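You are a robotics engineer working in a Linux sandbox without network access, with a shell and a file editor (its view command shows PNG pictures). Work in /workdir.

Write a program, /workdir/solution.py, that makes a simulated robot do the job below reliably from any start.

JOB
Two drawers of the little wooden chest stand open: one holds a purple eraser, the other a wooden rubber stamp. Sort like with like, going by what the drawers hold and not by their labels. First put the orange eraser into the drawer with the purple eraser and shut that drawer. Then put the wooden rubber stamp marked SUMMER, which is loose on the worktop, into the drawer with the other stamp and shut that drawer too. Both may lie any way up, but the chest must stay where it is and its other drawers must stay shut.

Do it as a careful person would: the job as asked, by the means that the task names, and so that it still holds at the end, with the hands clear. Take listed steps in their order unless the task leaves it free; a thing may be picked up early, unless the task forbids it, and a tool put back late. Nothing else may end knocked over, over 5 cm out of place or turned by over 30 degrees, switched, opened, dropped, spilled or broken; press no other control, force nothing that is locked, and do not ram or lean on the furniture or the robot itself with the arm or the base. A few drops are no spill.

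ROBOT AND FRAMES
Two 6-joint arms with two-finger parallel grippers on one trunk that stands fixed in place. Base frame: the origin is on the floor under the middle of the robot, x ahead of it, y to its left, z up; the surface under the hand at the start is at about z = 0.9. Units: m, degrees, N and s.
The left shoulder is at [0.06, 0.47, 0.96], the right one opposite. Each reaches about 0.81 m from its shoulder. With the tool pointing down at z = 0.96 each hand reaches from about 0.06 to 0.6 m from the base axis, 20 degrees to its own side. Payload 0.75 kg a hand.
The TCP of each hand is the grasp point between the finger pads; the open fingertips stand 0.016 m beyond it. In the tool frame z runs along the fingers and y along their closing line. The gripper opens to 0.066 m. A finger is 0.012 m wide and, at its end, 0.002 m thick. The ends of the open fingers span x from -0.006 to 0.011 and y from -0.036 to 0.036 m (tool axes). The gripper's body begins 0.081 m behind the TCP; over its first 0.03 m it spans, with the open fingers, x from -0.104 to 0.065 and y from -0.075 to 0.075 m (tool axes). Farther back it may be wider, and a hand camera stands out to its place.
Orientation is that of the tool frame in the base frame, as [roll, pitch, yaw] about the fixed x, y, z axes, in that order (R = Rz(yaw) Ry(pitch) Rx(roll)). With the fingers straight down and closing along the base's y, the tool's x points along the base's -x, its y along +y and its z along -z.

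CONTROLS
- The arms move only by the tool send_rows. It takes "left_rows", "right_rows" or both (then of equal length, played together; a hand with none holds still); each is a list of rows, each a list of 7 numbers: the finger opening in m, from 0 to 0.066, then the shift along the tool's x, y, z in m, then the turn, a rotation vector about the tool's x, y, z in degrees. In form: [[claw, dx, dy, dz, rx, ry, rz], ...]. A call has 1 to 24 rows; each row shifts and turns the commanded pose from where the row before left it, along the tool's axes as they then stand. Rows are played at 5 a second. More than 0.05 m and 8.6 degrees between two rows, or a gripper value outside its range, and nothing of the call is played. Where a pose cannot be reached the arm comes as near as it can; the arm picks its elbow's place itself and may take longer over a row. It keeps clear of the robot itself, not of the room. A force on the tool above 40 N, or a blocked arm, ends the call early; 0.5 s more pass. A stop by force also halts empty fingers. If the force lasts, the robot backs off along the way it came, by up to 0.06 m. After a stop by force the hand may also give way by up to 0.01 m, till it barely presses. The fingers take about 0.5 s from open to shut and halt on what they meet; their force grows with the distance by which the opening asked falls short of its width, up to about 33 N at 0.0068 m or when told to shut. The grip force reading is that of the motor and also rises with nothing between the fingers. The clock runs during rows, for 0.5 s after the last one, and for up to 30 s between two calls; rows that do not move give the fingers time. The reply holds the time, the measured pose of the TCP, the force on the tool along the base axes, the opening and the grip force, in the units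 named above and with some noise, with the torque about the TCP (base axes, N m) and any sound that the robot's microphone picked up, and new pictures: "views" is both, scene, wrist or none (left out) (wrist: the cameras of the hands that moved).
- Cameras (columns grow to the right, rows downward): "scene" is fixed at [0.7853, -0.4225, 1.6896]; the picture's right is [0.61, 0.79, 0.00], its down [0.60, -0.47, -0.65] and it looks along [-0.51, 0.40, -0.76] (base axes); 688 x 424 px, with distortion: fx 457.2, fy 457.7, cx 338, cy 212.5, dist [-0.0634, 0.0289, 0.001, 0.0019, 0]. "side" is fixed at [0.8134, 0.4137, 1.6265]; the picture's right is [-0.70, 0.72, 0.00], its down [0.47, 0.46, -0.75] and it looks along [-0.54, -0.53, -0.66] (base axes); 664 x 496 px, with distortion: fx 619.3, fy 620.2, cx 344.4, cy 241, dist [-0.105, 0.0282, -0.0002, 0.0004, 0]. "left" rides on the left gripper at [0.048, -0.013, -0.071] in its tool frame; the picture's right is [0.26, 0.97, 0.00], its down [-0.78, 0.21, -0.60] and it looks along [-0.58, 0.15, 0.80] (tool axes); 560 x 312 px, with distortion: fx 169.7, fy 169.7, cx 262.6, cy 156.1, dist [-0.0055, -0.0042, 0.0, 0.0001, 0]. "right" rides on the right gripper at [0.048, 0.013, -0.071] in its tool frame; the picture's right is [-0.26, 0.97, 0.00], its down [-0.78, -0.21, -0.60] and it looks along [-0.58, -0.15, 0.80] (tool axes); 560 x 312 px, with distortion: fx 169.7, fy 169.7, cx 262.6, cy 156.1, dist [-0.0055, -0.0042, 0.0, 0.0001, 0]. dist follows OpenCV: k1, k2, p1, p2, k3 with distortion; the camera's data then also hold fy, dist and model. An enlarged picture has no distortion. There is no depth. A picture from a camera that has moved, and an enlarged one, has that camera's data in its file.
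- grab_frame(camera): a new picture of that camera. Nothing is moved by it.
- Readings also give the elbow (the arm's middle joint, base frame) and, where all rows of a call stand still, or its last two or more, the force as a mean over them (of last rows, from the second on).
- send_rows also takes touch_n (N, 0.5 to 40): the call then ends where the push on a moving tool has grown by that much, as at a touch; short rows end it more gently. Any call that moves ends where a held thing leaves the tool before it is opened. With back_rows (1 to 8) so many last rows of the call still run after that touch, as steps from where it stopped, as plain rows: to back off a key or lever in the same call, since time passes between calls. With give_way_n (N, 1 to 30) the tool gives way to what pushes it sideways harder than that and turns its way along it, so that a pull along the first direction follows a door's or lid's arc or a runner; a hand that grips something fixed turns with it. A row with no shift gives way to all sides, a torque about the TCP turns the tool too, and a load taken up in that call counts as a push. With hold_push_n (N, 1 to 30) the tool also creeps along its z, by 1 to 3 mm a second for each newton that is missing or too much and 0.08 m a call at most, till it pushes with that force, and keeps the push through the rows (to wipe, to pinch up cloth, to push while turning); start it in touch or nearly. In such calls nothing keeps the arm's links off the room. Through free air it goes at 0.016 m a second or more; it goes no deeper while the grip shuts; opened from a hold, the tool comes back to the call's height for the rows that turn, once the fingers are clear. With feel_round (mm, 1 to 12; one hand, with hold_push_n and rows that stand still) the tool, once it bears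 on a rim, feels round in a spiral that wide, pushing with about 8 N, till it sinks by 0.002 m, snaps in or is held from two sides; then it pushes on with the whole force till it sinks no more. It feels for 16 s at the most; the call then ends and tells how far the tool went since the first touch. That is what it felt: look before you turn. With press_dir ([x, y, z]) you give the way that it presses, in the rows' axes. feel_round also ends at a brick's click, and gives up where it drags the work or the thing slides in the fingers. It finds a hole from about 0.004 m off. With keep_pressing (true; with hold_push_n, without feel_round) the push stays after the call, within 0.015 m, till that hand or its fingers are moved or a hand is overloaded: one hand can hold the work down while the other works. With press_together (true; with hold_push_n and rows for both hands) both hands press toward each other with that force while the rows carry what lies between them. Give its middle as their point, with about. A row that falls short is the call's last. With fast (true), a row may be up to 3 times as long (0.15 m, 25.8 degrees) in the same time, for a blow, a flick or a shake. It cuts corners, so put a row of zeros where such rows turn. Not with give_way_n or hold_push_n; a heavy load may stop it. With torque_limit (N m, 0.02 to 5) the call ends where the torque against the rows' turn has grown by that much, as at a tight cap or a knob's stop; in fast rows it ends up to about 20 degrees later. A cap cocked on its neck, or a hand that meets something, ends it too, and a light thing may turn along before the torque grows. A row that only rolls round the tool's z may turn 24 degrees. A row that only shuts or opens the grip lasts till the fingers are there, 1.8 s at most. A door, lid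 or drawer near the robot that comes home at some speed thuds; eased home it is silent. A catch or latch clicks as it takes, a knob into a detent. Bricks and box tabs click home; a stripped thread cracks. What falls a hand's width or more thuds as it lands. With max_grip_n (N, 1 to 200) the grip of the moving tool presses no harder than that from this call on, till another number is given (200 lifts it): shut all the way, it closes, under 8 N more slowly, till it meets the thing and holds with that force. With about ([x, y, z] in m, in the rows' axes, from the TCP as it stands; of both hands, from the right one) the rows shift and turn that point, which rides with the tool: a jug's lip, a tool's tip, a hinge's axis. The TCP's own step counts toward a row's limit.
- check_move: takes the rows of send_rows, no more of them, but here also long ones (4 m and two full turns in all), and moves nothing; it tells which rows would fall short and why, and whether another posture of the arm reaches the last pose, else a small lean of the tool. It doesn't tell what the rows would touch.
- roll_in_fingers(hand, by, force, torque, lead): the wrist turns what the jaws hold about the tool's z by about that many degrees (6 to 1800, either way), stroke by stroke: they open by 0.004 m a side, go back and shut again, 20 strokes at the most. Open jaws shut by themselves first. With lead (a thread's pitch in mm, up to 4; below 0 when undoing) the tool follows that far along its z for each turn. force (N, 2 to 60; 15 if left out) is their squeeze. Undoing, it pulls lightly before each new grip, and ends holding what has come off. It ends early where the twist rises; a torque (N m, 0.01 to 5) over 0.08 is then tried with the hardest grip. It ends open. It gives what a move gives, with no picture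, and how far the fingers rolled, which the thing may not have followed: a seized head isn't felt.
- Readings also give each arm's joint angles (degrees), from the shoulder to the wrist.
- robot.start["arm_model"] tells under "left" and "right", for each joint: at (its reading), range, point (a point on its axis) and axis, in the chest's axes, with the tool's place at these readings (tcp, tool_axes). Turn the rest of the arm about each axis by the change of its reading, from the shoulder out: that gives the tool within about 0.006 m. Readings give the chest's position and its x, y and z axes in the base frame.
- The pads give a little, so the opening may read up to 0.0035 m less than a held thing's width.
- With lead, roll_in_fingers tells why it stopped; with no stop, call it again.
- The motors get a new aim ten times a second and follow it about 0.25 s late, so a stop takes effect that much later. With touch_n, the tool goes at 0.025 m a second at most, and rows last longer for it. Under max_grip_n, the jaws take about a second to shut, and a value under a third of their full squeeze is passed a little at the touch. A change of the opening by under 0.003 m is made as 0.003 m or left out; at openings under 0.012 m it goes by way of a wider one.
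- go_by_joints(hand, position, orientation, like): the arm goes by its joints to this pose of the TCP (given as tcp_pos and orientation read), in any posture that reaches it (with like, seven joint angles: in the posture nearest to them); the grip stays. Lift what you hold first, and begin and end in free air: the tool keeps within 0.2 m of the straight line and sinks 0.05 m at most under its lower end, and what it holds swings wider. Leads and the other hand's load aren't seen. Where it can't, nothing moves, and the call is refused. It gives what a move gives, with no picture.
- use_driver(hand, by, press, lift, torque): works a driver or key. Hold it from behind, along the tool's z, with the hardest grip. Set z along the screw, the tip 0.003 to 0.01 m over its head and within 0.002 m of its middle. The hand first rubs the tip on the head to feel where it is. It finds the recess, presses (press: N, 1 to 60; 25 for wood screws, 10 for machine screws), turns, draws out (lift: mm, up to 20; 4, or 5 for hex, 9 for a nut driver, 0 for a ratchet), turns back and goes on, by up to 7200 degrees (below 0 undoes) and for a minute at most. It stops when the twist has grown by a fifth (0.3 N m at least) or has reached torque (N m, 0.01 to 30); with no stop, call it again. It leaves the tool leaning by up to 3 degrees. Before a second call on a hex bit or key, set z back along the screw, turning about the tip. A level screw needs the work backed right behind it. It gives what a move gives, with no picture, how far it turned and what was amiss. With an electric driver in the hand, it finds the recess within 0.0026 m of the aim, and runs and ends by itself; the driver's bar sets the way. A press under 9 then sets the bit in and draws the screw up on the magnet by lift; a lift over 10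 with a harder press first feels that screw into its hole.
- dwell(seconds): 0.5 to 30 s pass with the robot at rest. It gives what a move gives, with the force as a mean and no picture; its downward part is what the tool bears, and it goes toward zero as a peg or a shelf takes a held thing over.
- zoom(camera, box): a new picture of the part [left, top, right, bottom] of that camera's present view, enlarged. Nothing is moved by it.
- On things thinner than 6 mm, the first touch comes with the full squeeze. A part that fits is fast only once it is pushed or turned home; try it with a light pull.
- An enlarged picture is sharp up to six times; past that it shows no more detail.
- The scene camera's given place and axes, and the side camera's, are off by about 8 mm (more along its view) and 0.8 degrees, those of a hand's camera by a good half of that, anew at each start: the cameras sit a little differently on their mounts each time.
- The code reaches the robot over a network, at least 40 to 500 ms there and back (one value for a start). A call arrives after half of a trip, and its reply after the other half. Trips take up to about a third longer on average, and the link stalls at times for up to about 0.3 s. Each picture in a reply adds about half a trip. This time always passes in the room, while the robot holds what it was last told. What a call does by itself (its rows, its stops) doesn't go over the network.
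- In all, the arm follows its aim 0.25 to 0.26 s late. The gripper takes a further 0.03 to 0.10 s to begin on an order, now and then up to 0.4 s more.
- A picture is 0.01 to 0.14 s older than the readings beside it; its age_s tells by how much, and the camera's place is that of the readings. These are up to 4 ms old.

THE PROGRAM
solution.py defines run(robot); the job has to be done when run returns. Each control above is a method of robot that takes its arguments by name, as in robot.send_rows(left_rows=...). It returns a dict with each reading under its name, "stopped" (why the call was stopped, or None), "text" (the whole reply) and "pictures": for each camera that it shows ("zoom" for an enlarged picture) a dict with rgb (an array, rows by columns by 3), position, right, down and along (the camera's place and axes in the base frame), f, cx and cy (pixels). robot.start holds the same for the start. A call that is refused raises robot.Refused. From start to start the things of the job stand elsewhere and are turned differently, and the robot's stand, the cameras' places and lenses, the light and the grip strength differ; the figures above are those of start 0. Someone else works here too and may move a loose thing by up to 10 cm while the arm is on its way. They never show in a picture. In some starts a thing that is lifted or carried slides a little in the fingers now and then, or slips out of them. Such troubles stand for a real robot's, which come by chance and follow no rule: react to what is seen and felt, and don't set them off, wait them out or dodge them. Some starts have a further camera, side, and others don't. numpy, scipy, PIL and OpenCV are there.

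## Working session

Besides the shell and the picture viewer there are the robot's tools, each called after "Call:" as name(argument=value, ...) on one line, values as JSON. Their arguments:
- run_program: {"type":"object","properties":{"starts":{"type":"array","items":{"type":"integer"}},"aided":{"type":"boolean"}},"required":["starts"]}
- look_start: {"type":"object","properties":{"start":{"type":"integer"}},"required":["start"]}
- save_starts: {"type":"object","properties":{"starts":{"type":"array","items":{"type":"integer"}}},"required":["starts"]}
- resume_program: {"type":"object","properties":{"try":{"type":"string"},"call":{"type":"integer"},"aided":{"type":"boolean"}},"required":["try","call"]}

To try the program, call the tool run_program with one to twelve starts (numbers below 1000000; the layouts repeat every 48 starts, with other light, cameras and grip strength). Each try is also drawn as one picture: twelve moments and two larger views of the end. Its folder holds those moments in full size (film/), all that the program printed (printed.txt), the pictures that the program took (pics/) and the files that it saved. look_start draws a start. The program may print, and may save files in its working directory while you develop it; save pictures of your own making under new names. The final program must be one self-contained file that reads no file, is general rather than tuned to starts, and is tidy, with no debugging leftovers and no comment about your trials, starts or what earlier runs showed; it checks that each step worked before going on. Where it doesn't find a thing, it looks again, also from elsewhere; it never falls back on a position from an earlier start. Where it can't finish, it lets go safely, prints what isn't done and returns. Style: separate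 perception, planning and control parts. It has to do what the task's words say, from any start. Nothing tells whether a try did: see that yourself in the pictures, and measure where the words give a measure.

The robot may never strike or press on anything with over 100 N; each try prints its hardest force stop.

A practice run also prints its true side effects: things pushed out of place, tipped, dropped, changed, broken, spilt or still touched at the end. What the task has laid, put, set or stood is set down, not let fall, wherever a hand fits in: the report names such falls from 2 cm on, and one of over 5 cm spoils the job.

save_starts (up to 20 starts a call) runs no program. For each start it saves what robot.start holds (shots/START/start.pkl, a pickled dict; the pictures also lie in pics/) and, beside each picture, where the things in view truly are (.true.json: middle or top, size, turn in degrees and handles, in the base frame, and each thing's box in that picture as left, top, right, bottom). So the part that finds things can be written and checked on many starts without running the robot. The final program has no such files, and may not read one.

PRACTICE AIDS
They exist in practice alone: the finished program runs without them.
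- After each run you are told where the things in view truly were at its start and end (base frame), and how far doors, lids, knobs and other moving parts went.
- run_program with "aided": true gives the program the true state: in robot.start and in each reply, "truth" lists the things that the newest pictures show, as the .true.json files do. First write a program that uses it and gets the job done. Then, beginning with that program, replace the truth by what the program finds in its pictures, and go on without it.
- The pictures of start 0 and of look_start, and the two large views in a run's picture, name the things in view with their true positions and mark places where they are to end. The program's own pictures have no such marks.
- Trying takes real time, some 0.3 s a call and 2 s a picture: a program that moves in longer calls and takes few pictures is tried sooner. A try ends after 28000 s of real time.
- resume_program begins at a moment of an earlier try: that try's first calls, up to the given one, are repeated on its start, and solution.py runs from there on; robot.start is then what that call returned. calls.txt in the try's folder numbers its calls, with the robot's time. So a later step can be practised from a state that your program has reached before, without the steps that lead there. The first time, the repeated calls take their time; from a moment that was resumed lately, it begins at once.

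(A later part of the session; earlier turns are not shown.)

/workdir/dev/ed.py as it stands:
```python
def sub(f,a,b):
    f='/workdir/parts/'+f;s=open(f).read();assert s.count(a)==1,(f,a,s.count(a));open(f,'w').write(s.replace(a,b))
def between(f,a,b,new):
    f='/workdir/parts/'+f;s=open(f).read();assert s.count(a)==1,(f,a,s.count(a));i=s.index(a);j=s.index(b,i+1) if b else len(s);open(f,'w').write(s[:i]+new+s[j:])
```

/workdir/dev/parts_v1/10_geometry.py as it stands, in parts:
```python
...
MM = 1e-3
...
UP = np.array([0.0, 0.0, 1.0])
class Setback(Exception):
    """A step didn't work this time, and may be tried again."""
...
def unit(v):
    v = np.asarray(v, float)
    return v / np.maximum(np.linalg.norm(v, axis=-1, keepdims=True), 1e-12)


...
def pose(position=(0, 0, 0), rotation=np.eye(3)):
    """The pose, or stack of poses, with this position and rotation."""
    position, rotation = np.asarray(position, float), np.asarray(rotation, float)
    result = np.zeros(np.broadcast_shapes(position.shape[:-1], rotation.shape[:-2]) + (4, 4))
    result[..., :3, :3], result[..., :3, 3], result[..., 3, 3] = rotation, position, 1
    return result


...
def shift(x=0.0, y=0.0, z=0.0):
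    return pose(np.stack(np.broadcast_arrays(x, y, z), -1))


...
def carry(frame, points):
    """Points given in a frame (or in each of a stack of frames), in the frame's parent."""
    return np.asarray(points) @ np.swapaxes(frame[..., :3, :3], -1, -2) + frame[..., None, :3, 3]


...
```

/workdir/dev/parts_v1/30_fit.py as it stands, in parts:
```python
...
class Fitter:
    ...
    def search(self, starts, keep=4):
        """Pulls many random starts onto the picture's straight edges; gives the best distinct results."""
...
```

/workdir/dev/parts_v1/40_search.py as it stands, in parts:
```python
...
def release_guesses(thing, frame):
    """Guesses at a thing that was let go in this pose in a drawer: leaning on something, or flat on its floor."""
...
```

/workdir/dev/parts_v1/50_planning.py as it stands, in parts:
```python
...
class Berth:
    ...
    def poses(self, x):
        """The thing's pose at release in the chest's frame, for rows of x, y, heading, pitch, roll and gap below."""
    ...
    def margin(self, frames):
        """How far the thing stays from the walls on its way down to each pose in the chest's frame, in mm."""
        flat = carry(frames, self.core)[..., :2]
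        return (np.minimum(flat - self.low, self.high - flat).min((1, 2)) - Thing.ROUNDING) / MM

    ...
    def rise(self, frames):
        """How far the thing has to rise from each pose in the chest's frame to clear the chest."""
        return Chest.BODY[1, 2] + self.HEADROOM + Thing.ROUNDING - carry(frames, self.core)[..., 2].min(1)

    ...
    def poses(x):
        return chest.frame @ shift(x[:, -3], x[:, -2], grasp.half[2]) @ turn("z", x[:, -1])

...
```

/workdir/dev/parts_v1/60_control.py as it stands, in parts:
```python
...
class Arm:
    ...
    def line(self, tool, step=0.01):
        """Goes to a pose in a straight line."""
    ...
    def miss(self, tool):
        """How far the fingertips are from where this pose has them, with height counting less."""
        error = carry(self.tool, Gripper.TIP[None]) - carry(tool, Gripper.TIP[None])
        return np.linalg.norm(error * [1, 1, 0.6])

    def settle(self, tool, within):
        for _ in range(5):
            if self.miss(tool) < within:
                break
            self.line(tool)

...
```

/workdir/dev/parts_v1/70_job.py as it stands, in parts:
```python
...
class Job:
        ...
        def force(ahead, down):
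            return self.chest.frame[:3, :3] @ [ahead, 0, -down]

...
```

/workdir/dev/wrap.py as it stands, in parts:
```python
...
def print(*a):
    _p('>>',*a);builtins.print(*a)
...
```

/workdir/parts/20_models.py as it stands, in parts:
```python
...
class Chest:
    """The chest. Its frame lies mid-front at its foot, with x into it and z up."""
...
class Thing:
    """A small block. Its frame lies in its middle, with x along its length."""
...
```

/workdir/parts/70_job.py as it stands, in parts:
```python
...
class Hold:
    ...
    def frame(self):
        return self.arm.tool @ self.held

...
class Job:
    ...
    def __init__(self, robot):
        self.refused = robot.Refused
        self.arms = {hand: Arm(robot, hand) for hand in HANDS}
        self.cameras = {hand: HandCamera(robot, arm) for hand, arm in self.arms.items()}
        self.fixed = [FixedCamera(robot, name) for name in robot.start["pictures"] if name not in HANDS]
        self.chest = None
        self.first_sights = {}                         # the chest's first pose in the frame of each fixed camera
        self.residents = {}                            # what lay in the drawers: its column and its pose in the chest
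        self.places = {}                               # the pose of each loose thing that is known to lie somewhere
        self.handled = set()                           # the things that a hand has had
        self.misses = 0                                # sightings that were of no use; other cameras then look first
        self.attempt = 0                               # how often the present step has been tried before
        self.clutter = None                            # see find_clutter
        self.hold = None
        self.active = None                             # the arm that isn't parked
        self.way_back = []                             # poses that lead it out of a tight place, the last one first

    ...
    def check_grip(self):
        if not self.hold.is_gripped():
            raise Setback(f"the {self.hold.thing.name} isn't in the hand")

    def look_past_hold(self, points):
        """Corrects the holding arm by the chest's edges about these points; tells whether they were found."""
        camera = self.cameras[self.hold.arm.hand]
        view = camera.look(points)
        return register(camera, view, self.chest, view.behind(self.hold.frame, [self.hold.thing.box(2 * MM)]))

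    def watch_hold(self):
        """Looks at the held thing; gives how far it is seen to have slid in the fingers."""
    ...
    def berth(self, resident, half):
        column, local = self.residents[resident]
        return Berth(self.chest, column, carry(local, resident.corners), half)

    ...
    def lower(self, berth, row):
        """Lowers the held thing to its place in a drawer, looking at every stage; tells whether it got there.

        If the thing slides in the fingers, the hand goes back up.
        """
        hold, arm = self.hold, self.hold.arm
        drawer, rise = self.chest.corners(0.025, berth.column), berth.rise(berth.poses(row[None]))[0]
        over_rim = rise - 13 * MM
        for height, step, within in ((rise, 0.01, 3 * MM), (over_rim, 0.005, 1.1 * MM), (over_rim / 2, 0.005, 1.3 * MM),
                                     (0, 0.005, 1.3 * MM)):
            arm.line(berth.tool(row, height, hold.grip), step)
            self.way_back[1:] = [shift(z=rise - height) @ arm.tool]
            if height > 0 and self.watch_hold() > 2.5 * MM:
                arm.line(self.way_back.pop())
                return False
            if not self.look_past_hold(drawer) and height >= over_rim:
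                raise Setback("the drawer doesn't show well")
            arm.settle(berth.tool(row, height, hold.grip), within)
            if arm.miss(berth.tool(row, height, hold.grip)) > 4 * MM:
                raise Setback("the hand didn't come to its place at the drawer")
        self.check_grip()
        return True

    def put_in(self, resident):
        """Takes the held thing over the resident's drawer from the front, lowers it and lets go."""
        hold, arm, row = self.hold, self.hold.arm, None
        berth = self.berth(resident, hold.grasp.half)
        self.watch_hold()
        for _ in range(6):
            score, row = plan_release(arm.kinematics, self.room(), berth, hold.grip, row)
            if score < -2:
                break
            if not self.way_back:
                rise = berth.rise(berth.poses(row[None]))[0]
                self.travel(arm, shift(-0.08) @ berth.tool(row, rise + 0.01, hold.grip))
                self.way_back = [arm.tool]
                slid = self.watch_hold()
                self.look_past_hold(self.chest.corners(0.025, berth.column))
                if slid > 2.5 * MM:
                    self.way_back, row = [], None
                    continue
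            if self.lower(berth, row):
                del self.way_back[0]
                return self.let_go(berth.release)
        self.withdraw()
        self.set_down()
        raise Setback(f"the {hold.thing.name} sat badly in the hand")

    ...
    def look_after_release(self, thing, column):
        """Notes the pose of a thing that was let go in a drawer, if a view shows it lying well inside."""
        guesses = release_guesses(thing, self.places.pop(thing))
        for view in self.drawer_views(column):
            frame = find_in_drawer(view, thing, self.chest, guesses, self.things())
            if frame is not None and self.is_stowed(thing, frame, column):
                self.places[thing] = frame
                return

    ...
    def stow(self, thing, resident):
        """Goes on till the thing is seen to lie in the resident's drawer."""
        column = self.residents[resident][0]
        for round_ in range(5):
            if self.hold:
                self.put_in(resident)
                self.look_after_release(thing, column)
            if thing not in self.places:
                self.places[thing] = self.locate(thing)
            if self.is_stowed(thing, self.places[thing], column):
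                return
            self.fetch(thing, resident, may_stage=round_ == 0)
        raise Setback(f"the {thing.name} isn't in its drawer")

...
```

```bash
cd /workdir && sed -n '/^class Berth/,/^def plan_taking/p' parts/50_planning.py | cut -c1-125; sed -n '/^def plan_stowing/,/^def plan_spot/p' parts/50_planning.py | head -50; sed -n '/    def room/,/^$/p' parts/25_kinematics.py
```

```text
class Berth:
    """The free room in an open drawer, for a thing with these half sizes."""

    GAP, HEADROOM = 4 * MM, 14 * MM

    def __init__(self, chest, column, resident, half):
        self.chest, self.column, self.half, self.release = chest, column, half, 2 * half[1] + 4 * MM
        self.core = box_frame_points(shrunk([-half, half], Thing.ROUNDING), 5 * MM)
        self.resident_front, self.resident_top = resident[:, 0].min(), resident[:, 2].max()
        may_overlap = self.resident_top + 2 * half[2] < Chest.CEILING - 4 * MM
        y, inner = Chest.COLUMNS[column], Chest.HALF - Chest.WALL
        self.low = np.array([Chest.WALL - chest.out[column], y - inner])
        self.high = np.array([0 if may_overlap else min(self.resident_front, 0), y + inner])
        self.bounds = [*((self.low + self.high)[:, None] / 2 + [-8 * MM, 8 * MM]), (-200, 200), (-22, 22), (-22, 22),
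                       (self.GAP, 16 * MM)]

    def poses(self, x):
        """The thing's pose at release in the chest's frame, for rows of x, y, heading, pitch, roll and gap below."""
        frames = shift(x[:, 0], x[:, 1]) @ turn("z", x[:, 2]) @ turn("y", x[:, 3]) @ turn("x", x[:, 4])
        points = carry(frames, self.core)
        over = (points[..., 0] > self.resident_front - 2 * Thing.ROUNDING) & (self.high[0] > self.resident_front)
        ground = np.where(over, self.resident_top, Chest.FLOOR)
        frames[:, 2, 3] = (ground - points[..., 2]).max(1) + Thing.ROUNDING + x[:, 5]
        return frames

    def tool(self, row, height, grip):
        """The pose of the tool that holds the thing this high over its place."""
        return shift(z=height) @ self.chest.frame @ self.poses(row[None])[0] @ grip

    def margin(self, frames):
        """How far the thing stays from the walls on its way down to each pose in the chest's frame, in mm."""
        flat = carry(frames, self.core)[..., :2]
        return (np.minimum(flat - self.low, self.high - flat).min((1, 2)) - Thing.ROUNDING) / MM

    def finger_margin(self, tools):
        """How far the opened fingers stay inside the drawer or above its rim, in mm."""
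        points = carry(inverse(self.chest.frame) @ tools, Gripper.finger_points(self.release))
        inside = np.minimum(points[..., :2] - self.low, [0, self.high[1]] - points[..., :2]).min(-1)
        above = points[..., 2] - Chest.RIM
        return np.where((inside > 0) & (above > 0), np.hypot(inside, above), np.maximum(inside, above)).min(1) / MM

    def rise(self, frames):
        """How far the thing has to rise from each pose in the chest's frame to clear the chest."""
        return Chest.BODY[1, 2] + self.HEADROOM + Thing.ROUNDING - carry(frames, self.core)[..., 2].min(1)

    def score(self, kinematics, room, x, grips):
        """The score of letting go at these rows (see poses), with the tool at grips in the thing's frame."""
        def clear(frames, tools):
            both = np.array([self.margin(frames), self.finger_margin(tools)])
            fair = both.min(0) > 0
            if fair.any():
                both[1, fair] = np.minimum(both[1, fair], room.hand(tools[fair], self.release))
            return np.minimum(both.min(0), 7) + 0.1 * (np.minimum(both.max(0), 10) - 10) - shortfall(both.min(0), 2)

        frames = self.poses(x)
        tools = self.chest.frame @ frames @ grips
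        strains = 0.5 * (strain(kinematics, tools) + strain(kinematics, shift(z=self.rise(frames)) @ tools))
        drop = (frames[:, 2, 3] - Chest.FLOOR - self.half[2]) / MM
        cost = 0.1 * shortfall(9, drop) + 0.5 * shortfall(14, drop) + 0.015 * np.abs(x[:, 3:5]).sum(1)
        return where_reachable(strains, clear, frames, tools) - cost


def plan_taking(kinematics, room, grasp, frame):
def plan_stowing(kinematics, room, grasp, berth, frame):
    """The best grasp that puts a thing from this pose (None: from any) into the drawer: score and grasp's row."""
    def score(x):
        grips = grasp.tools(x)
        values = berth.score(kinematics, room, x[:, 2:], grips) - grasp.cost(x)
        if frame is not None:
            fair, taking = values > -15, np.full(len(x), -30.0)
            frames = np.broadcast_to(frame, grips.shape)
            taking[fair] = np.maximum(grasp.either_way(kinematics, room, frames[fair], grips[fair])[0], -30)
            values += taking
        return values

    value, x = maximise(score, grasp.bounds + berth.bounds, 6000, 18)
    return value, x[:2]


def plan_release(kinematics, room, berth, grip, earlier):
    """The best place in the drawer for a thing held like this, headed as in an earlier row: score and row."""
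    bounds = list(berth.bounds)
    if earlier is not None:
        bounds[2] = (earlier[2] - 15, earlier[2] + 15)
    return maximise(lambda x: berth.score(kinematics, room, x, grip), bounds, 2000, 14)


def plan_spot(kinematics, room, chest, grasp, grips, bounds, more):
    def room(self, joints):
        """How far the joints are from their nearest limit, in degrees; below zero past it."""
        return np.minimum(joints - self.LOW, self.HIGH - joints).min(-1) / DEG
```

```bash
cd /workdir && python - <<'EOF'
import glob,re,numpy as np
for f in sorted(glob.glob('/workdir/runs/0[23]*/log.txt')):
    if int(f.split('/')[-2][:3])<23:continue
    L=open(f).read().split('\n');out=[];cur=None;mx=0;other=99
    for l in L:
        m=re.match(r'\[\d+\] (\w+)',l)
        if m:
            cur=m.group(1)
            if cur=='lower':out.append([])
        m=re.search(r'line e.*F\[(.*?)\].* b(\d+)',l)
        if m:
            F=np.linalg.norm([float(x) for x in m.group(1).split()]);b=int(m.group(2));mx=max(mx,F)
            if cur=='lower':out[-1].append(b)
            elif cur!='let_go':other=min(other,b)
    if out:print(f.split('/')[-2],[(o[0],next((b for b in o if b>o[0]+1),None),o[-1]) for o in out if o],'other',other,'Fmax',round(mx),'stops',sum('passed its limit' in l and 'STOP' in l for l in L))
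EOF
sed -n '/^def plan_route/,$p' parts/50_planning.py
```

```text
023_start204 [(36, None, 36), (30, 32, 41), (24, None, 23), (29, 33, 30), (34, 37, 34), (32, 34, 31), (31, 33, 40)] other 41 Fmax 39 stops 3
023_start209 [(39, 42, 51), (21, 23, 36)] other 26 Fmax 37 stops 0
023_start211 [(45, 48, 57), (32, 36, 44)] other 65 Fmax 37 stops 0
024_start243 [(28, 31, 40), (30, None, 30), (32, 36, 44)] other 34 Fmax 35 stops 0
024_start254 [(36, 40, 49), (39, 43, 49)] other 37 Fmax 31 stops 0
024_start257 [(37, 39, 49), (25, 29, 38)] other 34 Fmax 34 stops 0
024_start268 [(23, 27, 39), (27, 31, 38)] other 43 Fmax 37 stops 0
024_start269 [(39, 43, 52), (33, 37, 44)] other 33 Fmax 33 stops 0
024_start275 [(27, 33, 38), (36, 38, 46)] other 35 Fmax 37 stops 0
024_start276 [(35, 39, 46), (35, 38, 45)] other 61 Fmax 34 stops 0
024_start281 [(37, 41, 49), (37, 40, 48)] other 29 Fmax 33 stops 0
025_start290 [(36, 38, 49), (34, 37, 46)] other 66 Fmax 33 stops 0
025_start303 [(66, 68, 74), (47, 51, 58)] other 43 Fmax 26 stops 0
025_start317 [(37, 40, 49), (37, 40, 48)] other 35 Fmax 33 stops 0
025_start320 [(35, 38, 49), (37, 41, 51)] other 40 Fmax 32 stops 0
025_start331 [(34, 41, 48), (29, 34, 40)] other 70 Fmax 33 stops 0
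025_start333 [(39, 44, 37), (31, 38, 34), (23, 28, 42), (28, 32, 40)] other 48 Fmax 40 stops 0
026_start290 [(28, 34, 39), (26, 30, 39)] other 35 Fmax 34 stops 0
026_start292 [(34, None, 34), (28, 33, 29), (16, 21, 35), (28, 33, 42)] other 73 Fmax 40 stops 0
026_start294 [(51, 56, 60), (27, 31, 38)] other 28 Fmax 39 stops 0
026_start295 [(38, 41, 37), (36, 40, 48), (28, 32, 40)] other 40 Fmax 35 stops 0
026_start297 [(45, 49, 57), (31, 35, 42)] other 37 Fmax 33 stops 0
026_start299 [(41, 45, 52), (32, 34, 44)] other 61 Fmax 32 stops 0
027_start304 [(49, 51, 59), (27, 55, 55), (29, 34, 42)] other 63 Fmax 33 stops 0
027_start306 [(40, 42, 52), (29, 33, 41)] other 43 Fmax 34 stops 0
029_start308 [(36, 38, 46), (32, 34, 40)] other 25 Fmax 37 stops 0
029_start310 [(35, 38, 48), (28, 36, 48)] other 30 Fmax 31 stops 0
031_start446 [(36, 40, 50), (36, 41, 48)] other 34 Fmax 30 stops 0
035_start540 [(37, 40, 48), (26, None, 26), (26, 31, 37)] other 73 Fmax 39 stops 2
def plan_route(kinematics, room, start, goal, opening, load):
    """Joint positions that lead to the goal through free air, over the obstacles if need be; or None."""
    def clearance(path):
        joints = np.concatenate([np.linspace(a, b, 30) for a, b in zip(path, path[1:])])
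        return room.travel(kinematics.forward(joints), opening, load)

    wanted = min(20, room.travel(kinematics.forward(np.array([start, goal])), opening, load) - 1)
    rise = np.eye(6)[1] * DEG
    paths = [[start, goal]] + [[start, start + a * rise, goal + b * rise, goal]
                               for a, b in ((0, 6), (6, 0), (6, 6), (12, 6), (6, 12), (14, 14), (26, 26))]
    for least in (wanted, min(wanted, 4)):
        for path in paths:
            if clearance(path) >= least:
                return path[1:]
    return None


def plan_look(kinematics, room, target, distance, lean, azimuth):
    """A score and a pose of the open hand that points at the target from about this distance.

    Its camera is to look from about this side, and this far from straight above.
    """
    def tools(x):
        return backed(pose(target) @ turn("z", x[:, 0]) @ turn("y", -x[:, 1]) @ turn("z", x[:, 2]) @ DOWN, x[:, 3])

    def score(x):
        poses = tools(x)
        aside = np.linalg.norm(unit(carry(poses, Gripper.EYE[None])[:, 0] - target) - wanted, axis=1) / DEG
        clear = where_reachable(strain(kinematics, poses), lambda t: np.minimum(room.hand(t, Gripper.OPEN), 20), poses)
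        return clear - 20 - 0.15 * aside - 0.012 * np.abs(x[:, 2]) - 40 * np.abs(x[:, 3] - distance)

    wanted = (turn("z", azimuth) @ turn("y", -lean))[:3, 2]
    bounds = [(azimuth - 70, azimuth + 70), (lean - 30, lean + 25), (-180, 180), (0.7 * distance, 1.2 * distance)]
    value, x = maximise(score, bounds, 800, 8)
    return value, tools(x[None])[0]


class Grasp:
    """How to take a thing: by two opposite faces, with the hand leaning along them.

    The poses given to it are the thing's own, turned by roll so that the fingers close along y and z is up.
    """

    def __init__(self, thing, roll, spare=18 * MM):
        self.roll, self.half = roll, np.abs(thing.half @ roll[:3, :3])
        self.opening = min(2 * self.half[1] + spare, Gripper.OPEN)
        self.bounds = [(-58, 58), (8 * MM - self.half[0], self.half[0] - 8 * MM)]
        self.points = box_frame_points([-self.half, self.half], 6 * MM)

    def tools(self, x):
        """The tool in the thing's frame, for rows of lean and place along the thing."""
        height = np.maximum(2 * self.half[2] - 10 * MM, (3 + 5 * np.abs(np.sin(x[:, 0] * DEG))) * MM)
        return shift(x[:, 1], 0, height - self.half[2]) @ turn("y", x[:, 0]) @ DOWN @ pose(-Gripper.TIP)

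    def cost(self, x):
        return 0.008 * np.abs(x[:, 0]) + 0.04 * np.abs(x[:, 1]) / MM

    def ways_out(self, room, frames, tools):
        """The clearance that a thing keeps or gains when drawn back along the hand, more flatly or straight up;
        and these directions."""
        ways = np.array([-tools[:, :3, 2], unit(-tools[:, :3, 2] * [1, 1, 0.2]), np.broadcast_to(UP, (len(tools), 3))])
        clearances = [np.min([room.distance(pose(way * d) @ frames, self.points) for d in (0.01, 0.02, 0.04, 0.06)], 0)
                      for way in ways]
        return clearances + shortfall(room.distance(frames, self.points), 6) - [[0], [1], [1]], ways

    def way_out(self, room, frame, tool):
        """The best of these directions. Where the hand is free to rise, the thing stays over the place where it lay."""
        clearances, ways = self.ways_out(room, frame[None], tool[None])
        free = room.hand(shift(z=np.array([0.02, 0.04, 0.06])) @ tool, self.opening).min() > 10
        return ways[np.argmax(np.minimum(clearances[:, 0], [9, 8, 10 if free else 7])), 0]

    def on_level(self, kinematics, room, frames, tools):
        """The score, at most zero, of taking the thing from these poses or setting it down there."""
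        def clear(frames, tools):
            hand = np.minimum(room.hand(tools, self.opening), room.hand(backed(tools, 0.03), self.opening))
            return -tightness(np.minimum(hand, self.ways_out(room, frames, tools)[0].max(0)))

        strains = 0.5 * (strain(kinematics, tools) + strain(kinematics, backed(tools, STAND_OFF)))
        return where_reachable(strains, clear, frames, tools)

    def either_way(self, kinematics, room, frames, tools):
        """The score of the better of the two ways round, and for each the turn of the thing's frame that it means."""
        flips = turn("z", [0, 180])
        scores = [self.on_level(kinematics, room, frames @ flip, frames @ flip @ tools) for flip in flips]
        return np.max(scores, 0), flips[np.argmax(scores, 0)]


class Berth:
    """The free room in an open drawer, for a thing with these half sizes."""

    GAP, HEADROOM = 4 * MM, 14 * MM

    def __init__(self, chest, column, resident, half):
        self.chest, self.column, self.half, self.release = chest, column, half, 2 * half[1] + 4 * MM
        self.core = box_frame_points(shrunk([-half, half], Thing.ROUNDING), 5 * MM)
        self.resident_front, self.resident_top = resident[:, 0].min(), resident[:, 2].max()
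        may_overlap = self.resident_top + 2 * half[2] < Chest.CEILING - 4 * MM
        y, inner = Chest.COLUMNS[column], Chest.HALF - Chest.WALL
        self.low = np.array([Chest.WALL - chest.out[column], y - inner])
        self.high = np.array([0 if may_overlap else min(self.resident_front, 0), y + inner])
        self.bounds = [*((self.low + self.high)[:, None] / 2 + [-8 * MM, 8 * MM]), (-200, 200), (-22, 22), (-22, 22),
                       (self.GAP, 16 * MM)]

    def poses(self, x):
        """The thing's pose at release in the chest's frame, for rows of x, y, heading, pitch, roll and gap below."""
        frames = shift(x[:, 0], x[:, 1]) @ turn("z", x[:, 2]) @ turn("y", x[:, 3]) @ turn("x", x[:, 4])
        points = carry(frames, self.core)
        over = (points[..., 0] > self.resident_front - 2 * Thing.ROUNDING) & (self.high[0] > self.resident_front)
        ground = np.where(over, self.resident_top, Chest.FLOOR)
        frames[:, 2, 3] = (ground - points[..., 2]).max(1) + Thing.ROUNDING + x[:, 5]
        return frames

    def tool(self, row, height, grip):
        """The pose of the tool that holds the thing this high over its place."""
        return shift(z=height) @ self.chest.frame @ self.poses(row[None])[0] @ grip

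    def margin(self, frames):
        """How far the thing stays from the walls on its way down to each pose in the chest's frame, in mm."""
        flat = carry(frames, self.core)[..., :2]
        return (np.minimum(flat - self.low, self.high - flat).min((1, 2)) - Thing.ROUNDING) / MM

    def finger_margin(self, tools):
        """How far the opened fingers stay inside the drawer or above its rim, in mm."""
        points = carry(inverse(self.chest.frame) @ tools, Gripper.finger_points(self.release))
        inside = np.minimum(points[..., :2] - self.low, [0, self.high[1]] - points[..., :2]).min(-1)
        above = points[..., 2] - Chest.RIM
        return np.where((inside > 0) & (above > 0), np.hypot(inside, above), np.maximum(inside, above)).min(1) / MM

    def rise(self, frames):
        """How far the thing has to rise from each pose in the chest's frame to clear the chest."""
        return Chest.BODY[1, 2] + self.HEADROOM + Thing.ROUNDING - carry(frames, self.core)[..., 2].min(1)

    def score(self, kinematics, room, x, grips):
        """The score of letting go at these rows (see poses), with the tool at grips in the thing's frame."""
        def clear(frames, tools):
            both = np.array([self.margin(frames), self.finger_margin(tools)])
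            fair = both.min(0) > 0
            if fair.any():
                both[1, fair] = np.minimum(both[1, fair], room.hand(tools[fair], self.release))
            return np.minimum(both.min(0), 7) + 0.1 * (np.minimum(both.max(0), 10) - 10) - shortfall(both.min(0), 2)

        frames = self.poses(x)
        tools = self.chest.frame @ frames @ grips
        strains = 0.5 * (strain(kinematics, tools) + strain(kinematics, shift(z=self.rise(frames)) @ tools))
        drop = (frames[:, 2, 3] - Chest.FLOOR - self.half[2]) / MM
        cost = 0.1 * shortfall(9, drop) + 0.5 * shortfall(14, drop) + 0.015 * np.abs(x[:, 3:5]).sum(1)
        return where_reachable(strains, clear, frames, tools) - cost


def plan_taking(kinematics, room, grasp, frame):
    """The score and the row of the grasp that best takes a thing from this pose, whatever comes after."""
    def score(x):
        return grasp.either_way(kinematics, room, np.broadcast_to(frame, (len(x), 4, 4)), grasp.tools(x))[0]

    return maximise(score, grasp.bounds, 400, 6)


def plan_stowing(kinematics, room, grasp, berth, frame):
    """The best grasp that puts a thing from this pose (None: from any) into the drawer: score and grasp's row."""
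    def score(x):
        grips = grasp.tools(x)
        values = berth.score(kinematics, room, x[:, 2:], grips) - grasp.cost(x)
        if frame is not None:
            fair, taking = values > -15, np.full(len(x), -30.0)
            frames = np.broadcast_to(frame, grips.shape)
            taking[fair] = np.maximum(grasp.either_way(kinematics, room, frames[fair], grips[fair])[0], -30)
            values += taking
        return values

    value, x = maximise(score, grasp.bounds + berth.bounds, 6000, 18)
    return value, x[:2]


def plan_release(kinematics, room, berth, grip, earlier):
    """The best place in the drawer for a thing held like this, headed as in an earlier row: score and row."""
    bounds = list(berth.bounds)
    if earlier is not None:
        bounds[2] = (earlier[2] - 15, earlier[2] + 15)
    return maximise(lambda x: berth.score(kinematics, room, x, grip), bounds, 2000, 14)


def plan_spot(kinematics, room, chest, grasp, grips, bounds, more):
    """A pose on the free worktop before the chest to set a thing down in: score, pose and the grasp's row.

    grips gives the tool in the thing's frame for rows within the bounds; more scores the rows and poses further.
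    """
    def poses(x):
        return chest.frame @ shift(x[:, -3], x[:, -2], grasp.half[2]) @ turn("z", x[:, -1])

    def score(x):
        frames = poses(x)
        setting = grasp.on_level(kinematics, room, frames, frames @ grips(x))
        crowding = shortfall(room.distance(frames, grasp.points), 45) + 30 * room.clutter(carry(frames, patch)).mean(1)
        return setting + more(x, frames) - crowding - 5 * np.abs(x[:, -2]) - 15 * shortfall(x[:, -3], 0.06 - APRON)

    reach = grasp.half[:2] + 22 * MM
    patch = box_grid([(*-reach, -grasp.half[2]), (*reach, 0)], (9, 9, 1))
    value, x = maximise(score, bounds + [(0.015 - APRON, 0.125 - APRON), (-0.2, 0.2), (-180, 180)], 2000, 10)
    return value, poses(x[None])[0], x[:-3]


def plan_staging(kinematics, room, chest, grasp, frame, again):
    """How to take a thing from this pose and set it down in a better one (see plan_spot), as scored by again."""
    def more(x, spots):
        frames = np.broadcast_to(frame @ grasp.roll, spots.shape)
        taking = grasp.either_way(kinematics, room, frames, grasp.tools(x))[0]
        return taking + again(spots @ inverse(grasp.roll)) - grasp.cost(x)

    return plan_spot(kinematics, room, chest, grasp, grasp.tools, grasp.bounds, more)


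def plan_drag(kinematics, room, chest, grasp, frame):
    """How to draw a thing away from the chest with the shut fingers pressed on its top.

    Gives the score, the tool in the thing's frame and the shift of both.
    """
    fingers, half, points = Gripper.finger_points(0), grasp.half, grasp.points

    def tools(x):
        turned = turn("z", x[:, 2]) @ turn("y", -x[:, 3]) @ turn("z", x[:, 4]) @ DOWN
        tips = carry(turned, fingers)
        return shift(x[:, 0], x[:, 1], half[2]) @ pose(-tips[np.arange(len(x)), tips[..., 2].argmin(1)]) @ turned

    def ways(x):
        return (chest.frame @ turn("z", x[:, 5]))[:, :3, 0] * -0.08

    def clear(x, pressing, way):
        stages = (pressing, backed(pressing, 0.03), pose(way / 2) @ pressing, pose(way) @ pressing)
        hand = [room.hand(stage, 0) for stage in stages]
        thing = [room.distance(pose(share * way) @ frame, points) + slack for share in (0.15, 0.3, 0.6, 1)]
        borne = [x[:, :2], x[:, :2] + 1.8 * half[2] * (unit(way) @ frame[:3, :2])]
        foothold = np.min((half[:2] - np.abs(borne)) / MM, (0, 2))
        crowding = 30 * room.clutter(carry(pose(way) @ frame, points * [1, 1, 0] - [0, 0, half[2]])).mean(1)
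        astray = shortfall((inverse(chest.frame) @ pose(way) @ frame)[:, 0, 3], -APRON) / MM
        return -tightness(np.min(hand + thing, 0)) - tightness(foothold + 2) - crowding - astray

    def score(x):
        pressing, way = frame @ tools(x), ways(x)
        strains = sum(strain(kinematics, t) for t in (pressing, backed(pressing, STAND_OFF), pose(way) @ pressing)) / 3
        cost = 0.01 * (x[:, 3] + np.abs(x[:, 4]) + 2 * np.abs(x[:, 5])) + 0.05 * np.abs(x[:, 0]) / MM
        return where_reachable(strains, clear, x, pressing, way) - cost

    slack = shortfall(room.distance(frame[None], points), 6)
    bounds = [(-half[0], half[0]), (-half[1], half[1]), (-180, 180), (0, 60), (-180, 180), (-85, 85)]
    value, x = maximise(score, bounds, 4000, 14)
    return value, tools(x[None])[0], pose(ways(x[None])[0])


def plan_push(kinematics, chest, column, opening):
    """The score and the pose, in the chest's frame, in which the fingers hold a drawer's knob once it is home."""
    head = (4 * MM - Chest.KNOB_LENGTH, Chest.COLUMNS[column], Chest.KNOB_Z)
    outs = np.linspace(0, chest.out[column], 3)

    def tools(x):
        return pose(head) @ turn("x", x[:, 0]) @ turn("y", x[:, 1]) @ DOWN @ shift(z=4 * MM) @ pose(-Gripper.TIP)

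    def clear(home):
        rooms = [(Room(chest.with_out(column, out)), chest.frame @ shift(-out) @ home) for out in outs]
        return np.min([room.hand(stage, opening) for room, stage in rooms], 0)

    def score(x):
        home, first = chest.frame @ tools(x), backed(chest.frame @ shift(-outs[-1]) @ tools(x), 0.04)
        bend = kinematics.inverse(home)[:, 2] / DEG
        strains = 0.5 * (strain(kinematics, home) + strain(kinematics, first)) + 0.06 * shortfall(bend, 65)
        return where_reachable(strains, lambda t: np.minimum(clear(t), 7), tools(x)) - 0.02 * np.abs(x[:, 1] + 45)

    value, x = maximise(score, [(-180, 180), (-170, -10)], 1000, 8)
    return value, tools(x[None])[0]
```

```bash
cd /workdir && python - <<'EOF'
exec(open('/workdir/dev/ed.py').read())
f='50_planning.py'
sub(f,'''    GAP, HEADROOM = 4 * MM, 14 * MM
''','''    GAP, HEADROOM = 4 * MM, 13 * MM
''')
between(f,'''    def tool(self, row, height, grip):''','''    def margin(self, frames):''','''    def tool(self, kinematics, row, height, grip):
        """The pose of the tool that holds the thing this high over its place.

        In the headroom it keeps nearer to the shoulder, since a stretched arm reads its friction as a great force.
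        """
        frames = self.poses(row[None])
        inward = unit((kinematics.shoulder - self.chest.frame[:3, 3]) * [1, 1, 0])
        spare = np.clip(height - self.rise(frames)[0] + self.HEADROOM, 0, self.HEADROOM)
        return pose(height * UP + 0.6 * spare * inward) @ self.chest.frame @ frames[0] @ grip

''')
sub(f,'''        """How far the thing has to rise from each pose in the chest's frame to clear the chest."""
        return Chest.BODY[1, 2] + self.HEADROOM + Thing.ROUNDING - carry(frames, self.core)[..., 2].min(1)''','''        """How far the thing has to rise from each pose in the chest's frame to clear the chest, with headroom."""
        return Chest.BODY[1, 2] + MM + self.HEADROOM + Thing.ROUNDING - carry(frames, self.core)[..., 2].min(1)''')
f='70_job.py'
between(f,'''        over_rim = rise - 13 * MM''','''    def put_in(self, resident):''','''        over_rim = rise - berth.HEADROOM

        def tool(height):
            return berth.tool(arm.kinematics, row, height, hold.grip)

        for height, step, within in ((rise, 0.01, 3 * MM), (over_rim, 0.005, 1.1 * MM), (over_rim / 2, 0.005, 1.3 * MM),
                                     (0, 0.005, 1.3 * MM)):
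            arm.line(tool(height), step)
            self.way_back[1:] = [shift(z=rise - height) @ arm.tool]
            if height > 0 and self.watch_hold() > 2.5 * MM:
                arm.line(self.way_back.pop())
                return False
            if not self.look_past_hold(drawer) and height >= over_rim:
                raise Setback("the drawer doesn't show well")
            arm.settle(tool(height), within)
            if arm.miss(tool(height)) > 4 * MM:
                raise Setback("the hand didn't come to its place at the drawer")
        self.check_grip()
        self.way_back = [tool(rise), shift(z=over_rim) @ arm.tool]
        return True

''')
sub(f,'''berth.tool(row, rise + 0.01, hold.grip))''','''berth.tool(arm.kinematics, row, rise + 0.01, hold.grip))''')
sub(f,'''                del self.way_back[0]
''','''                self.released = hold.frame
''')
sub(f,'''        self.hold = None
        self.active = None ''','''        self.hold = None
        self.released = None                           # the pose in which a thing was let go in a drawer, till checked
        self.active = None ''')
sub(f,'''        guesses = release_guesses(thing, self.places.pop(thing))
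''','''        guesses, self.released = release_guesses(thing, self.released), None
        self.places.pop(thing, None)
''')
sub(f,'''                self.put_in(resident)
                self.look_after_release''','''                self.put_in(resident)
            if self.released is not None:
                self.look_after_release''')
EOF
grep -n "berth.tool\|\.tool(" parts/*.py dev/t3.py dev/smoke.py | head -20; dev/build.sh dev; awk 'length>120' parts/*.py
```

```text
parts/70_job.py:455:            return berth.tool(arm.kinematics, row, height, hold.grip)
parts/70_job.py:484:                self.travel(arm, shift(-0.08) @ berth.tool(arm.kinematics, row, rise + 0.01, hold.grip))
```

Call:
run_program(starts=[540,558,559,561], aided=true)

```text
start 540: the program ran to its end; ended at 259 s after 157 calls; force stops 0; side effects: none; picture: runs/036_start540/film.png
truly, at the start (base frame, m): eraser middle [0.433, -0.124, 0.906], turned -110.0 degrees; inside of the tags drawer top [0.521, -0.079, 0.958], turned -90.0 degrees; tags drawer middle [0.518, -0.079, 0.97], slid to 0.075 (shut 0.0, open 0.075); summer stamp middle [0.47, 0.189, 0.913], turned 104.0 degrees; inside of the gems drawer top [0.521, 0.0, 0.958], turned -90.0 degrees; gems drawer middle [0.518, 0.0, 0.97], slid to 0.075 (shut 0.0, open 0.075); school stamp middle [0.54, 0.0, 0.971], turned -90.0 degrees; buttons drawer middle [0.593, 0.079, 0.97], slid to 0.0 (shut 0.0, open 0.075); eraser middle [0.54, -0.078, 0.964], turned -90.0 degrees; top right drawer unit drawer middle [0.477, -0.55, 0.779], slid to 0.0 (shut 0.0, open 0.475); studs drawer middle [0.593, 0.079, 0.92], slid to 0.0 (shut 0.0, open 0.075); foam square middle [0.545, 0.281, 0.901], turned -90.0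 degrees; foam square middle [0.558, 0.257, 0.901], turned -90.0 degrees; foam square middle [0.558, 0.269, 0.901], turned -90.0 degrees; foam square middle [0.545, 0.294, 0.901], turned -90.0 degrees; foam square middle [0.57, 0.244, 0.901], turned -90.0 degrees
truly, at the end (base frame, m): eraser middle [0.582, -0.079, 0.97], turned -136.0 degrees; tags drawer middle [0.597, -0.079, 0.97], slid to 0.0 (shut 0.0, open 0.075); summer stamp middle [0.579, -0.001, 0.971], turned 104.0 degrees; inside of the gems drawer top [0.599, 0.0, 0.958], turned -90.0 degrees; gems drawer middle [0.596, 0.0, 0.97], slid to 0.0001 (shut 0.0, open 0.075); foam square middle [0.545, 0.294, 0.901], turned -90.0 degrees; foam square middle [0.545, 0.281, 0.901], turned -90.0 degrees; foam square middle [0.558, 0.281, 0.901], turned -90.0 degrees; foam square liner middle [0.57, 0.3, 0.9], turned -90.0 degrees; foam square middle [0.558, 0.269, 0.901], turned -90.0 degrees; foam square middle [0.57, 0.281, 0.901], turned -90.0 degrees; top right drawer unit drawer middle [0.477, -0.55, 0.779], slid to 0.0 (shut 0.0, open 0.475); foam square middle [0.558, 0.257, 0.901], turned -90.0 degrees
truly, parts that move: tags drawer slides from 0 (shut) to 75 (open) mm: 75 at the start, -0 to 75 on the way, 0 at the end; gems drawer slides from 0 (shut) to 75 (open) mm: 75 at the start, -0 to 75 on the way, 0.1 at the end; buttons drawer slides from 0 (shut) to 75 (open) mm: 0 at the start, 0 to 0 on the way, 0 at the end; top right drawer unit drawer slides from 0 (shut) to 475 (open) mm: 0 at the start, 0 to 0 on the way, 0 at the end; studs drawer slides from 0 (shut) to 75 (open) mm: 0 at the start, 0 to 0 on the way, 0 at the end; scraps drawer slides from 0 (shut) to 75 (open) mm: 0 at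 the start, 0 to 0 on the way, 0 at the end; spares drawer slides from 0 (shut) to 75 (open) mm: 0 at the start, 0 to 0 on the way, 0 at the end; top middle drawer unit drawer slides from 0 (shut) to 475 (open) mm: 0 at the start, 0 to 0 on the way, 0 at the end
Done: put the orange eraser with the purple eraser
Done: shut the purple eraser's drawer
Done: put the SUMMER stamp with the other stamp
Done: shut the other stamp's drawer
cpu 60 calls 157

start 558: the program ran to its end; ended at 362 s after 185 calls; force stops 0; side effects: none; picture: runs/036_start558/film.png
truly, at the start (base frame, m): eraser middle [0.387, -0.254, 0.906], turned -100.0 degrees; inside of the tags drawer top [0.521, -0.029, 0.958], turned -90.0 degrees; tags drawer middle [0.518, -0.029, 0.97], slid to 0.075 (shut 0.0, open 0.075); summer stamp middle [0.349, 0.289, 0.913], turned 107.0 degrees; inside of the gems drawer top [0.521, 0.05, 0.958], turned -90.0 degrees; gems drawer middle [0.518, 0.05, 0.97], slid to 0.075 (shut 0.0, open 0.075); school stamp middle [0.54, 0.05, 0.971], turned -90.0 degrees; eraser middle [0.54, -0.028, 0.964], turned -90.0 degrees; buttons drawer middle [0.593, 0.129, 0.97], slid to 0.0 (shut 0.0, open 0.075); trim chest middle [0.6, 0.05, 0.952], turned -90.0 degrees; studs drawer middle [0.593, 0.129, 0.92], slid to 0.0 (shut 0.0, open 0.075); scraps drawer middle [0.593, -0.029, 0.92], slid to 0.0 (shut 0.0, open 0.075); foam square middle [0.558, 0.307, 0.901], turned -90.0 degrees
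truly, at the end (base frame, m): eraser middle [0.58, -0.029, 0.964], turned 52.0 degrees; tags drawer middle [0.597, -0.029, 0.97], slid to 0.0001 (shut 0.0, open 0.075); summer stamp middle [0.584, 0.046, 0.971], turned -88.0 degrees; inside of the gems drawer top [0.598, 0.049, 0.958], turned -89.0 degrees; gems drawer middle [0.596, 0.049, 0.97], slid to -0.0 (shut 0.0, open 0.075); foam square middle [0.533, 0.406, 0.901], turned -90.0 degrees; foam square middle [0.533, 0.393, 0.901], turned -90.0 degrees; foam square middle [0.533, 0.381, 0.901], turned -90.0 degrees; foam square middle [0.533, 0.369, 0.901], turned -90.0 degrees; foam square middle [0.545, 0.406, 0.901], turned -90.0 degrees; foam square middle [0.545, 0.393, 0.901], turned -90.0 degrees; foam square middle [0.545, 0.381, 0.901], turned -90.0 degrees; foam square middle [0.545, 0.369, 0.901], turned -90.0 degrees; foam square middle [0.558, 0.406, 0.901], turned -90.0 degrees; foam square middle [0.558, 0.393, 0.901], turned -90.0 degrees; foam square middle [0.545, 0.356, 0.901], turned -90.0 degrees
truly, parts that move: tags drawer slides from 0 (shut) to 75 (open) mm: 75 at the start, -0 to 75 on the way, 0.1 at the end; gems drawer slides from 0 (shut) to 75 (open) mm: 75 at the start, -0 to 75 on the way, -0 at the end; buttons drawer slides from 0 (shut) to 75 (open) mm: 0 at the start, 0 to 0 on the way, 0 at the end; studs drawer slides from 0 (shut) to 75 (open) mm: 0 at the start, 0 to 0 on the way, 0 at the end; scraps drawer slides from 0 (shut) to 75 (open) mm: 0 at the start, 0 to 0 on the way, 0 at the end; spares drawer slides from 0 (shut) to 75 (open) mm: 0 at the start, 0 to 0 on the way, 0 at the end; second right drawer unit drawer slides from 0 (shut) to 475 (open) mm: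 0 at the start, 0 to 0 on the way, 0 at the end
Trying again: what the drawers hold doesn't show well.
Done: put the orange eraser with the purple eraser
Done: shut the purple eraser's drawer
Done: put the SUMMER stamp with the other stamp
Trying again: the drawer isn't shut.
Done: shut the other stamp's drawer
cpu 66 calls 185

start 559: the program ran to its end; ended at 373 s after 222 calls; force stops 0; side effects: none; picture: runs/036_start559/film.png
truly, at the start (base frame, m): eraser middle [0.421, -0.274, 0.906], turned 162.0 degrees; inside of the tags drawer top [0.521, -0.129, 0.958], turned -90.0 degrees; tags drawer middle [0.518, -0.129, 0.97], slid to 0.075 (shut 0.0, open 0.075); summer stamp middle [0.402, 0.11, 0.913], turned 151.0 degrees; inside of the gems drawer top [0.521, -0.05, 0.958], turned -90.0 degrees; gems drawer middle [0.518, -0.05, 0.97], slid to 0.075 (shut 0.0, open 0.075); eraser middle [0.54, -0.128, 0.964], turned -90.0 degrees; school stamp middle [0.54, -0.05, 0.971], turned -90.0 degrees; foam square middle [0.57, 0.306, 0.901], turned -90.0 degrees; foam square middle [0.57, 0.293, 0.901], turned -90.0 degrees; foam square middle [0.545, 0.256, 0.901], turned -90.0 degrees; foam square middle [0.582, 0.306, 0.901], turned -90.0 degrees; foam square middle [0.558, 0.268, 0.901], turned -90.0 degrees; foam square middle [0.57, 0.281, 0.901], turned -90.0 degrees; foam square middle [0.582, 0.293, 0.901], turned -90.0 degrees; foam square middle [0.545, 0.244, 0.901], turned -90.0 degrees
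truly, at the end (base frame, m): eraser middle [0.58, -0.124, 0.97], turned 44.0 degrees; tags drawer middle [0.595, -0.128, 0.97], slid to 0.0 (shut 0.0, open 0.075); summer stamp middle [0.581, -0.049, 0.971], turned 103.0 degrees; gems drawer middle [0.595, -0.049, 0.97], slid to 0.0001 (shut 0.0, open 0.075); foam square middle [0.57, 0.306, 0.901], turned -90.0 degrees; foam square middle [0.545, 0.256, 0.901], turned -90.0 degrees; foam square middle [0.57, 0.293, 0.901], turned -90.0 degrees; foam square middle [0.558, 0.268, 0.901], turned -90.0 degrees
truly, parts that move: tags drawer slides from 0 (shut) to 75 (open) mm: 75 at the start, -0 to 75 on the way, 0 at the end; gems drawer slides from 0 (shut) to 75 (open) mm: 75 at the start, -0 to 75 on the way, 0.1 at the end; buttons drawer slides from 0 (shut) to 75 (open) mm: 0 at the start, 0 to 0 on the way, 0 at the end; spares drawer slides from 0 (shut) to 75 (open) mm: 0 at the start, 0 to 0 on the way, 0 at the end; studs drawer slides from 0 (shut) to 75 (open) mm: 0 at the start, 0 to 0 on the way, 0 at the end; top middle drawer unit drawer slides from 0 (shut) to 475 (open) mm: 0 at the start, 0 to 0 on the way, 0 at the end; scraps drawer slides from 0 (shut) to 75 (open) mm: 0 at the start, 0 to 0 on the way, 0 at the end; top right drawer unit drawer slides from 0 (shut) to 475 (open) mm: 0 at the start, 0 to 0 on the way, 0 at the end
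Done: put the orange eraser with the purple eraser
Done: shut the purple eraser's drawer
Done: put the SUMMER stamp with the other stamp
Done: shut the other stamp's drawer
cpu 101 calls 222

start 561: the program ran to its end; ended at 322 s after 168 calls; force stops 0; side effects: none; picture: runs/036_start561/film.png
truly, at the start (base frame, m): eraser middle [0.433, -0.164, 0.906], turned 22.0 degrees; inside of the tags drawer top [0.521, -0.129, 0.958], turned -90.0 degrees; tags drawer middle [0.518, -0.129, 0.97], slid to 0.075 (shut 0.0, open 0.075); summer stamp middle [0.362, 0.126, 0.913], turned 165.0 degrees; inside of the gems drawer top [0.521, -0.05, 0.958], turned -90.0 degrees; gems drawer middle [0.518, -0.05, 0.97], slid to 0.075 (shut 0.0, open 0.075); eraser middle [0.54, -0.128, 0.964], turned -90.0 degrees; school stamp middle [0.54, -0.05, 0.971], turned -90.0 degrees; foam square middle [0.533, 0.306, 0.901], turned -90.0 degrees; foam square middle [0.533, 0.293, 0.901], turned -90.0 degrees; foam square middle [0.545, 0.306, 0.901], turned -90.0 degrees; foam square middle [0.533, 0.281, 0.901], turned -90.0 degrees; foam square middle [0.545, 0.293, 0.901], turned -90.0 degrees; foam square middle [0.558, 0.306, 0.901], turned -90.0 degrees; foam square middle [0.533, 0.268, 0.901], turned -90.0 degrees; foam square middle [0.545, 0.281, 0.901], turned -90.0 degrees
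truly, at the end (base frame, m): eraser middle [0.58, -0.126, 0.97], turned -1.0 degrees; inside of the tags drawer top [0.597, -0.129, 0.958], turned -91.0 degrees; tags drawer middle [0.594, -0.128, 0.97], slid to 0.0001 (shut 0.0, open 0.075); summer stamp middle [0.581, -0.054, 0.971], turned 93.0 degrees; gems drawer middle [0.595, -0.05, 0.97], slid to 0.0 (shut 0.0, open 0.075); foam square middle [0.533, 0.306, 0.901], turned -90.0 degrees; foam square middle [0.533, 0.293, 0.901], turned -90.0 degrees; foam square middle [0.545, 0.306, 0.901], turned -90.0 degrees; foam square middle [0.533, 0.281, 0.901], turned -90.0 degrees; foam square middle [0.545, 0.293, 0.901], turned -90.0 degrees; foam square middle [0.533, 0.268, 0.901], turned -90.0 degrees; foam square middle [0.558, 0.306, 0.901], turned -90.0 degrees; foam square middle [0.545, 0.281, 0.901], turned -90.0 degrees; foam square middle [0.558, 0.293, 0.901], turned -90.0 degrees; foam square middle [0.545, 0.268, 0.901], turned -90.0 degrees; foam square middle [0.57, 0.306, 0.901], turned -90.0 degrees
truly, parts that move: tags drawer slides from 0 (shut) to 75 (open) mm: 75 at the start, -0 to 75 on the way, 0.1 at the end; gems drawer slides from 0 (shut) to 75 (open) mm: 75 at the start, -0 to 75 on the way, 0 at the end; spares drawer slides from 0 (shut) to 75 (open) mm: 0 at the start, 0 to 0 on the way, 0 at the end; buttons drawer slides from 0 (shut) to 75 (open) mm: 0 at the start, 0 to 0 on the way, 0 at the end; studs drawer slides from 0 (shut) to 75 (open) mm: 0 at the start, 0 to 0 on the way, 0 at the end; top middle drawer unit drawer slides from 0 (shut) to 475 (open) mm: 0 at the start, 0 to 0 on the way, 0 at the end; scraps drawer slides from 0 (shut) to 75 (open) mm: 0 at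 the start, 0 to 0 on the way, 0 at the end; second middle drawer unit drawer slides from 0 (shut) to 475 (open) mm: 0 at the start, 0 to 0 on the way, 0 at the end
Done: put the orange eraser with the purple eraser
Done: shut the purple eraser's drawer
Done: put the SUMMER stamp with the other stamp
Done: shut the other stamp's drawer
cpu 76 calls 168
```

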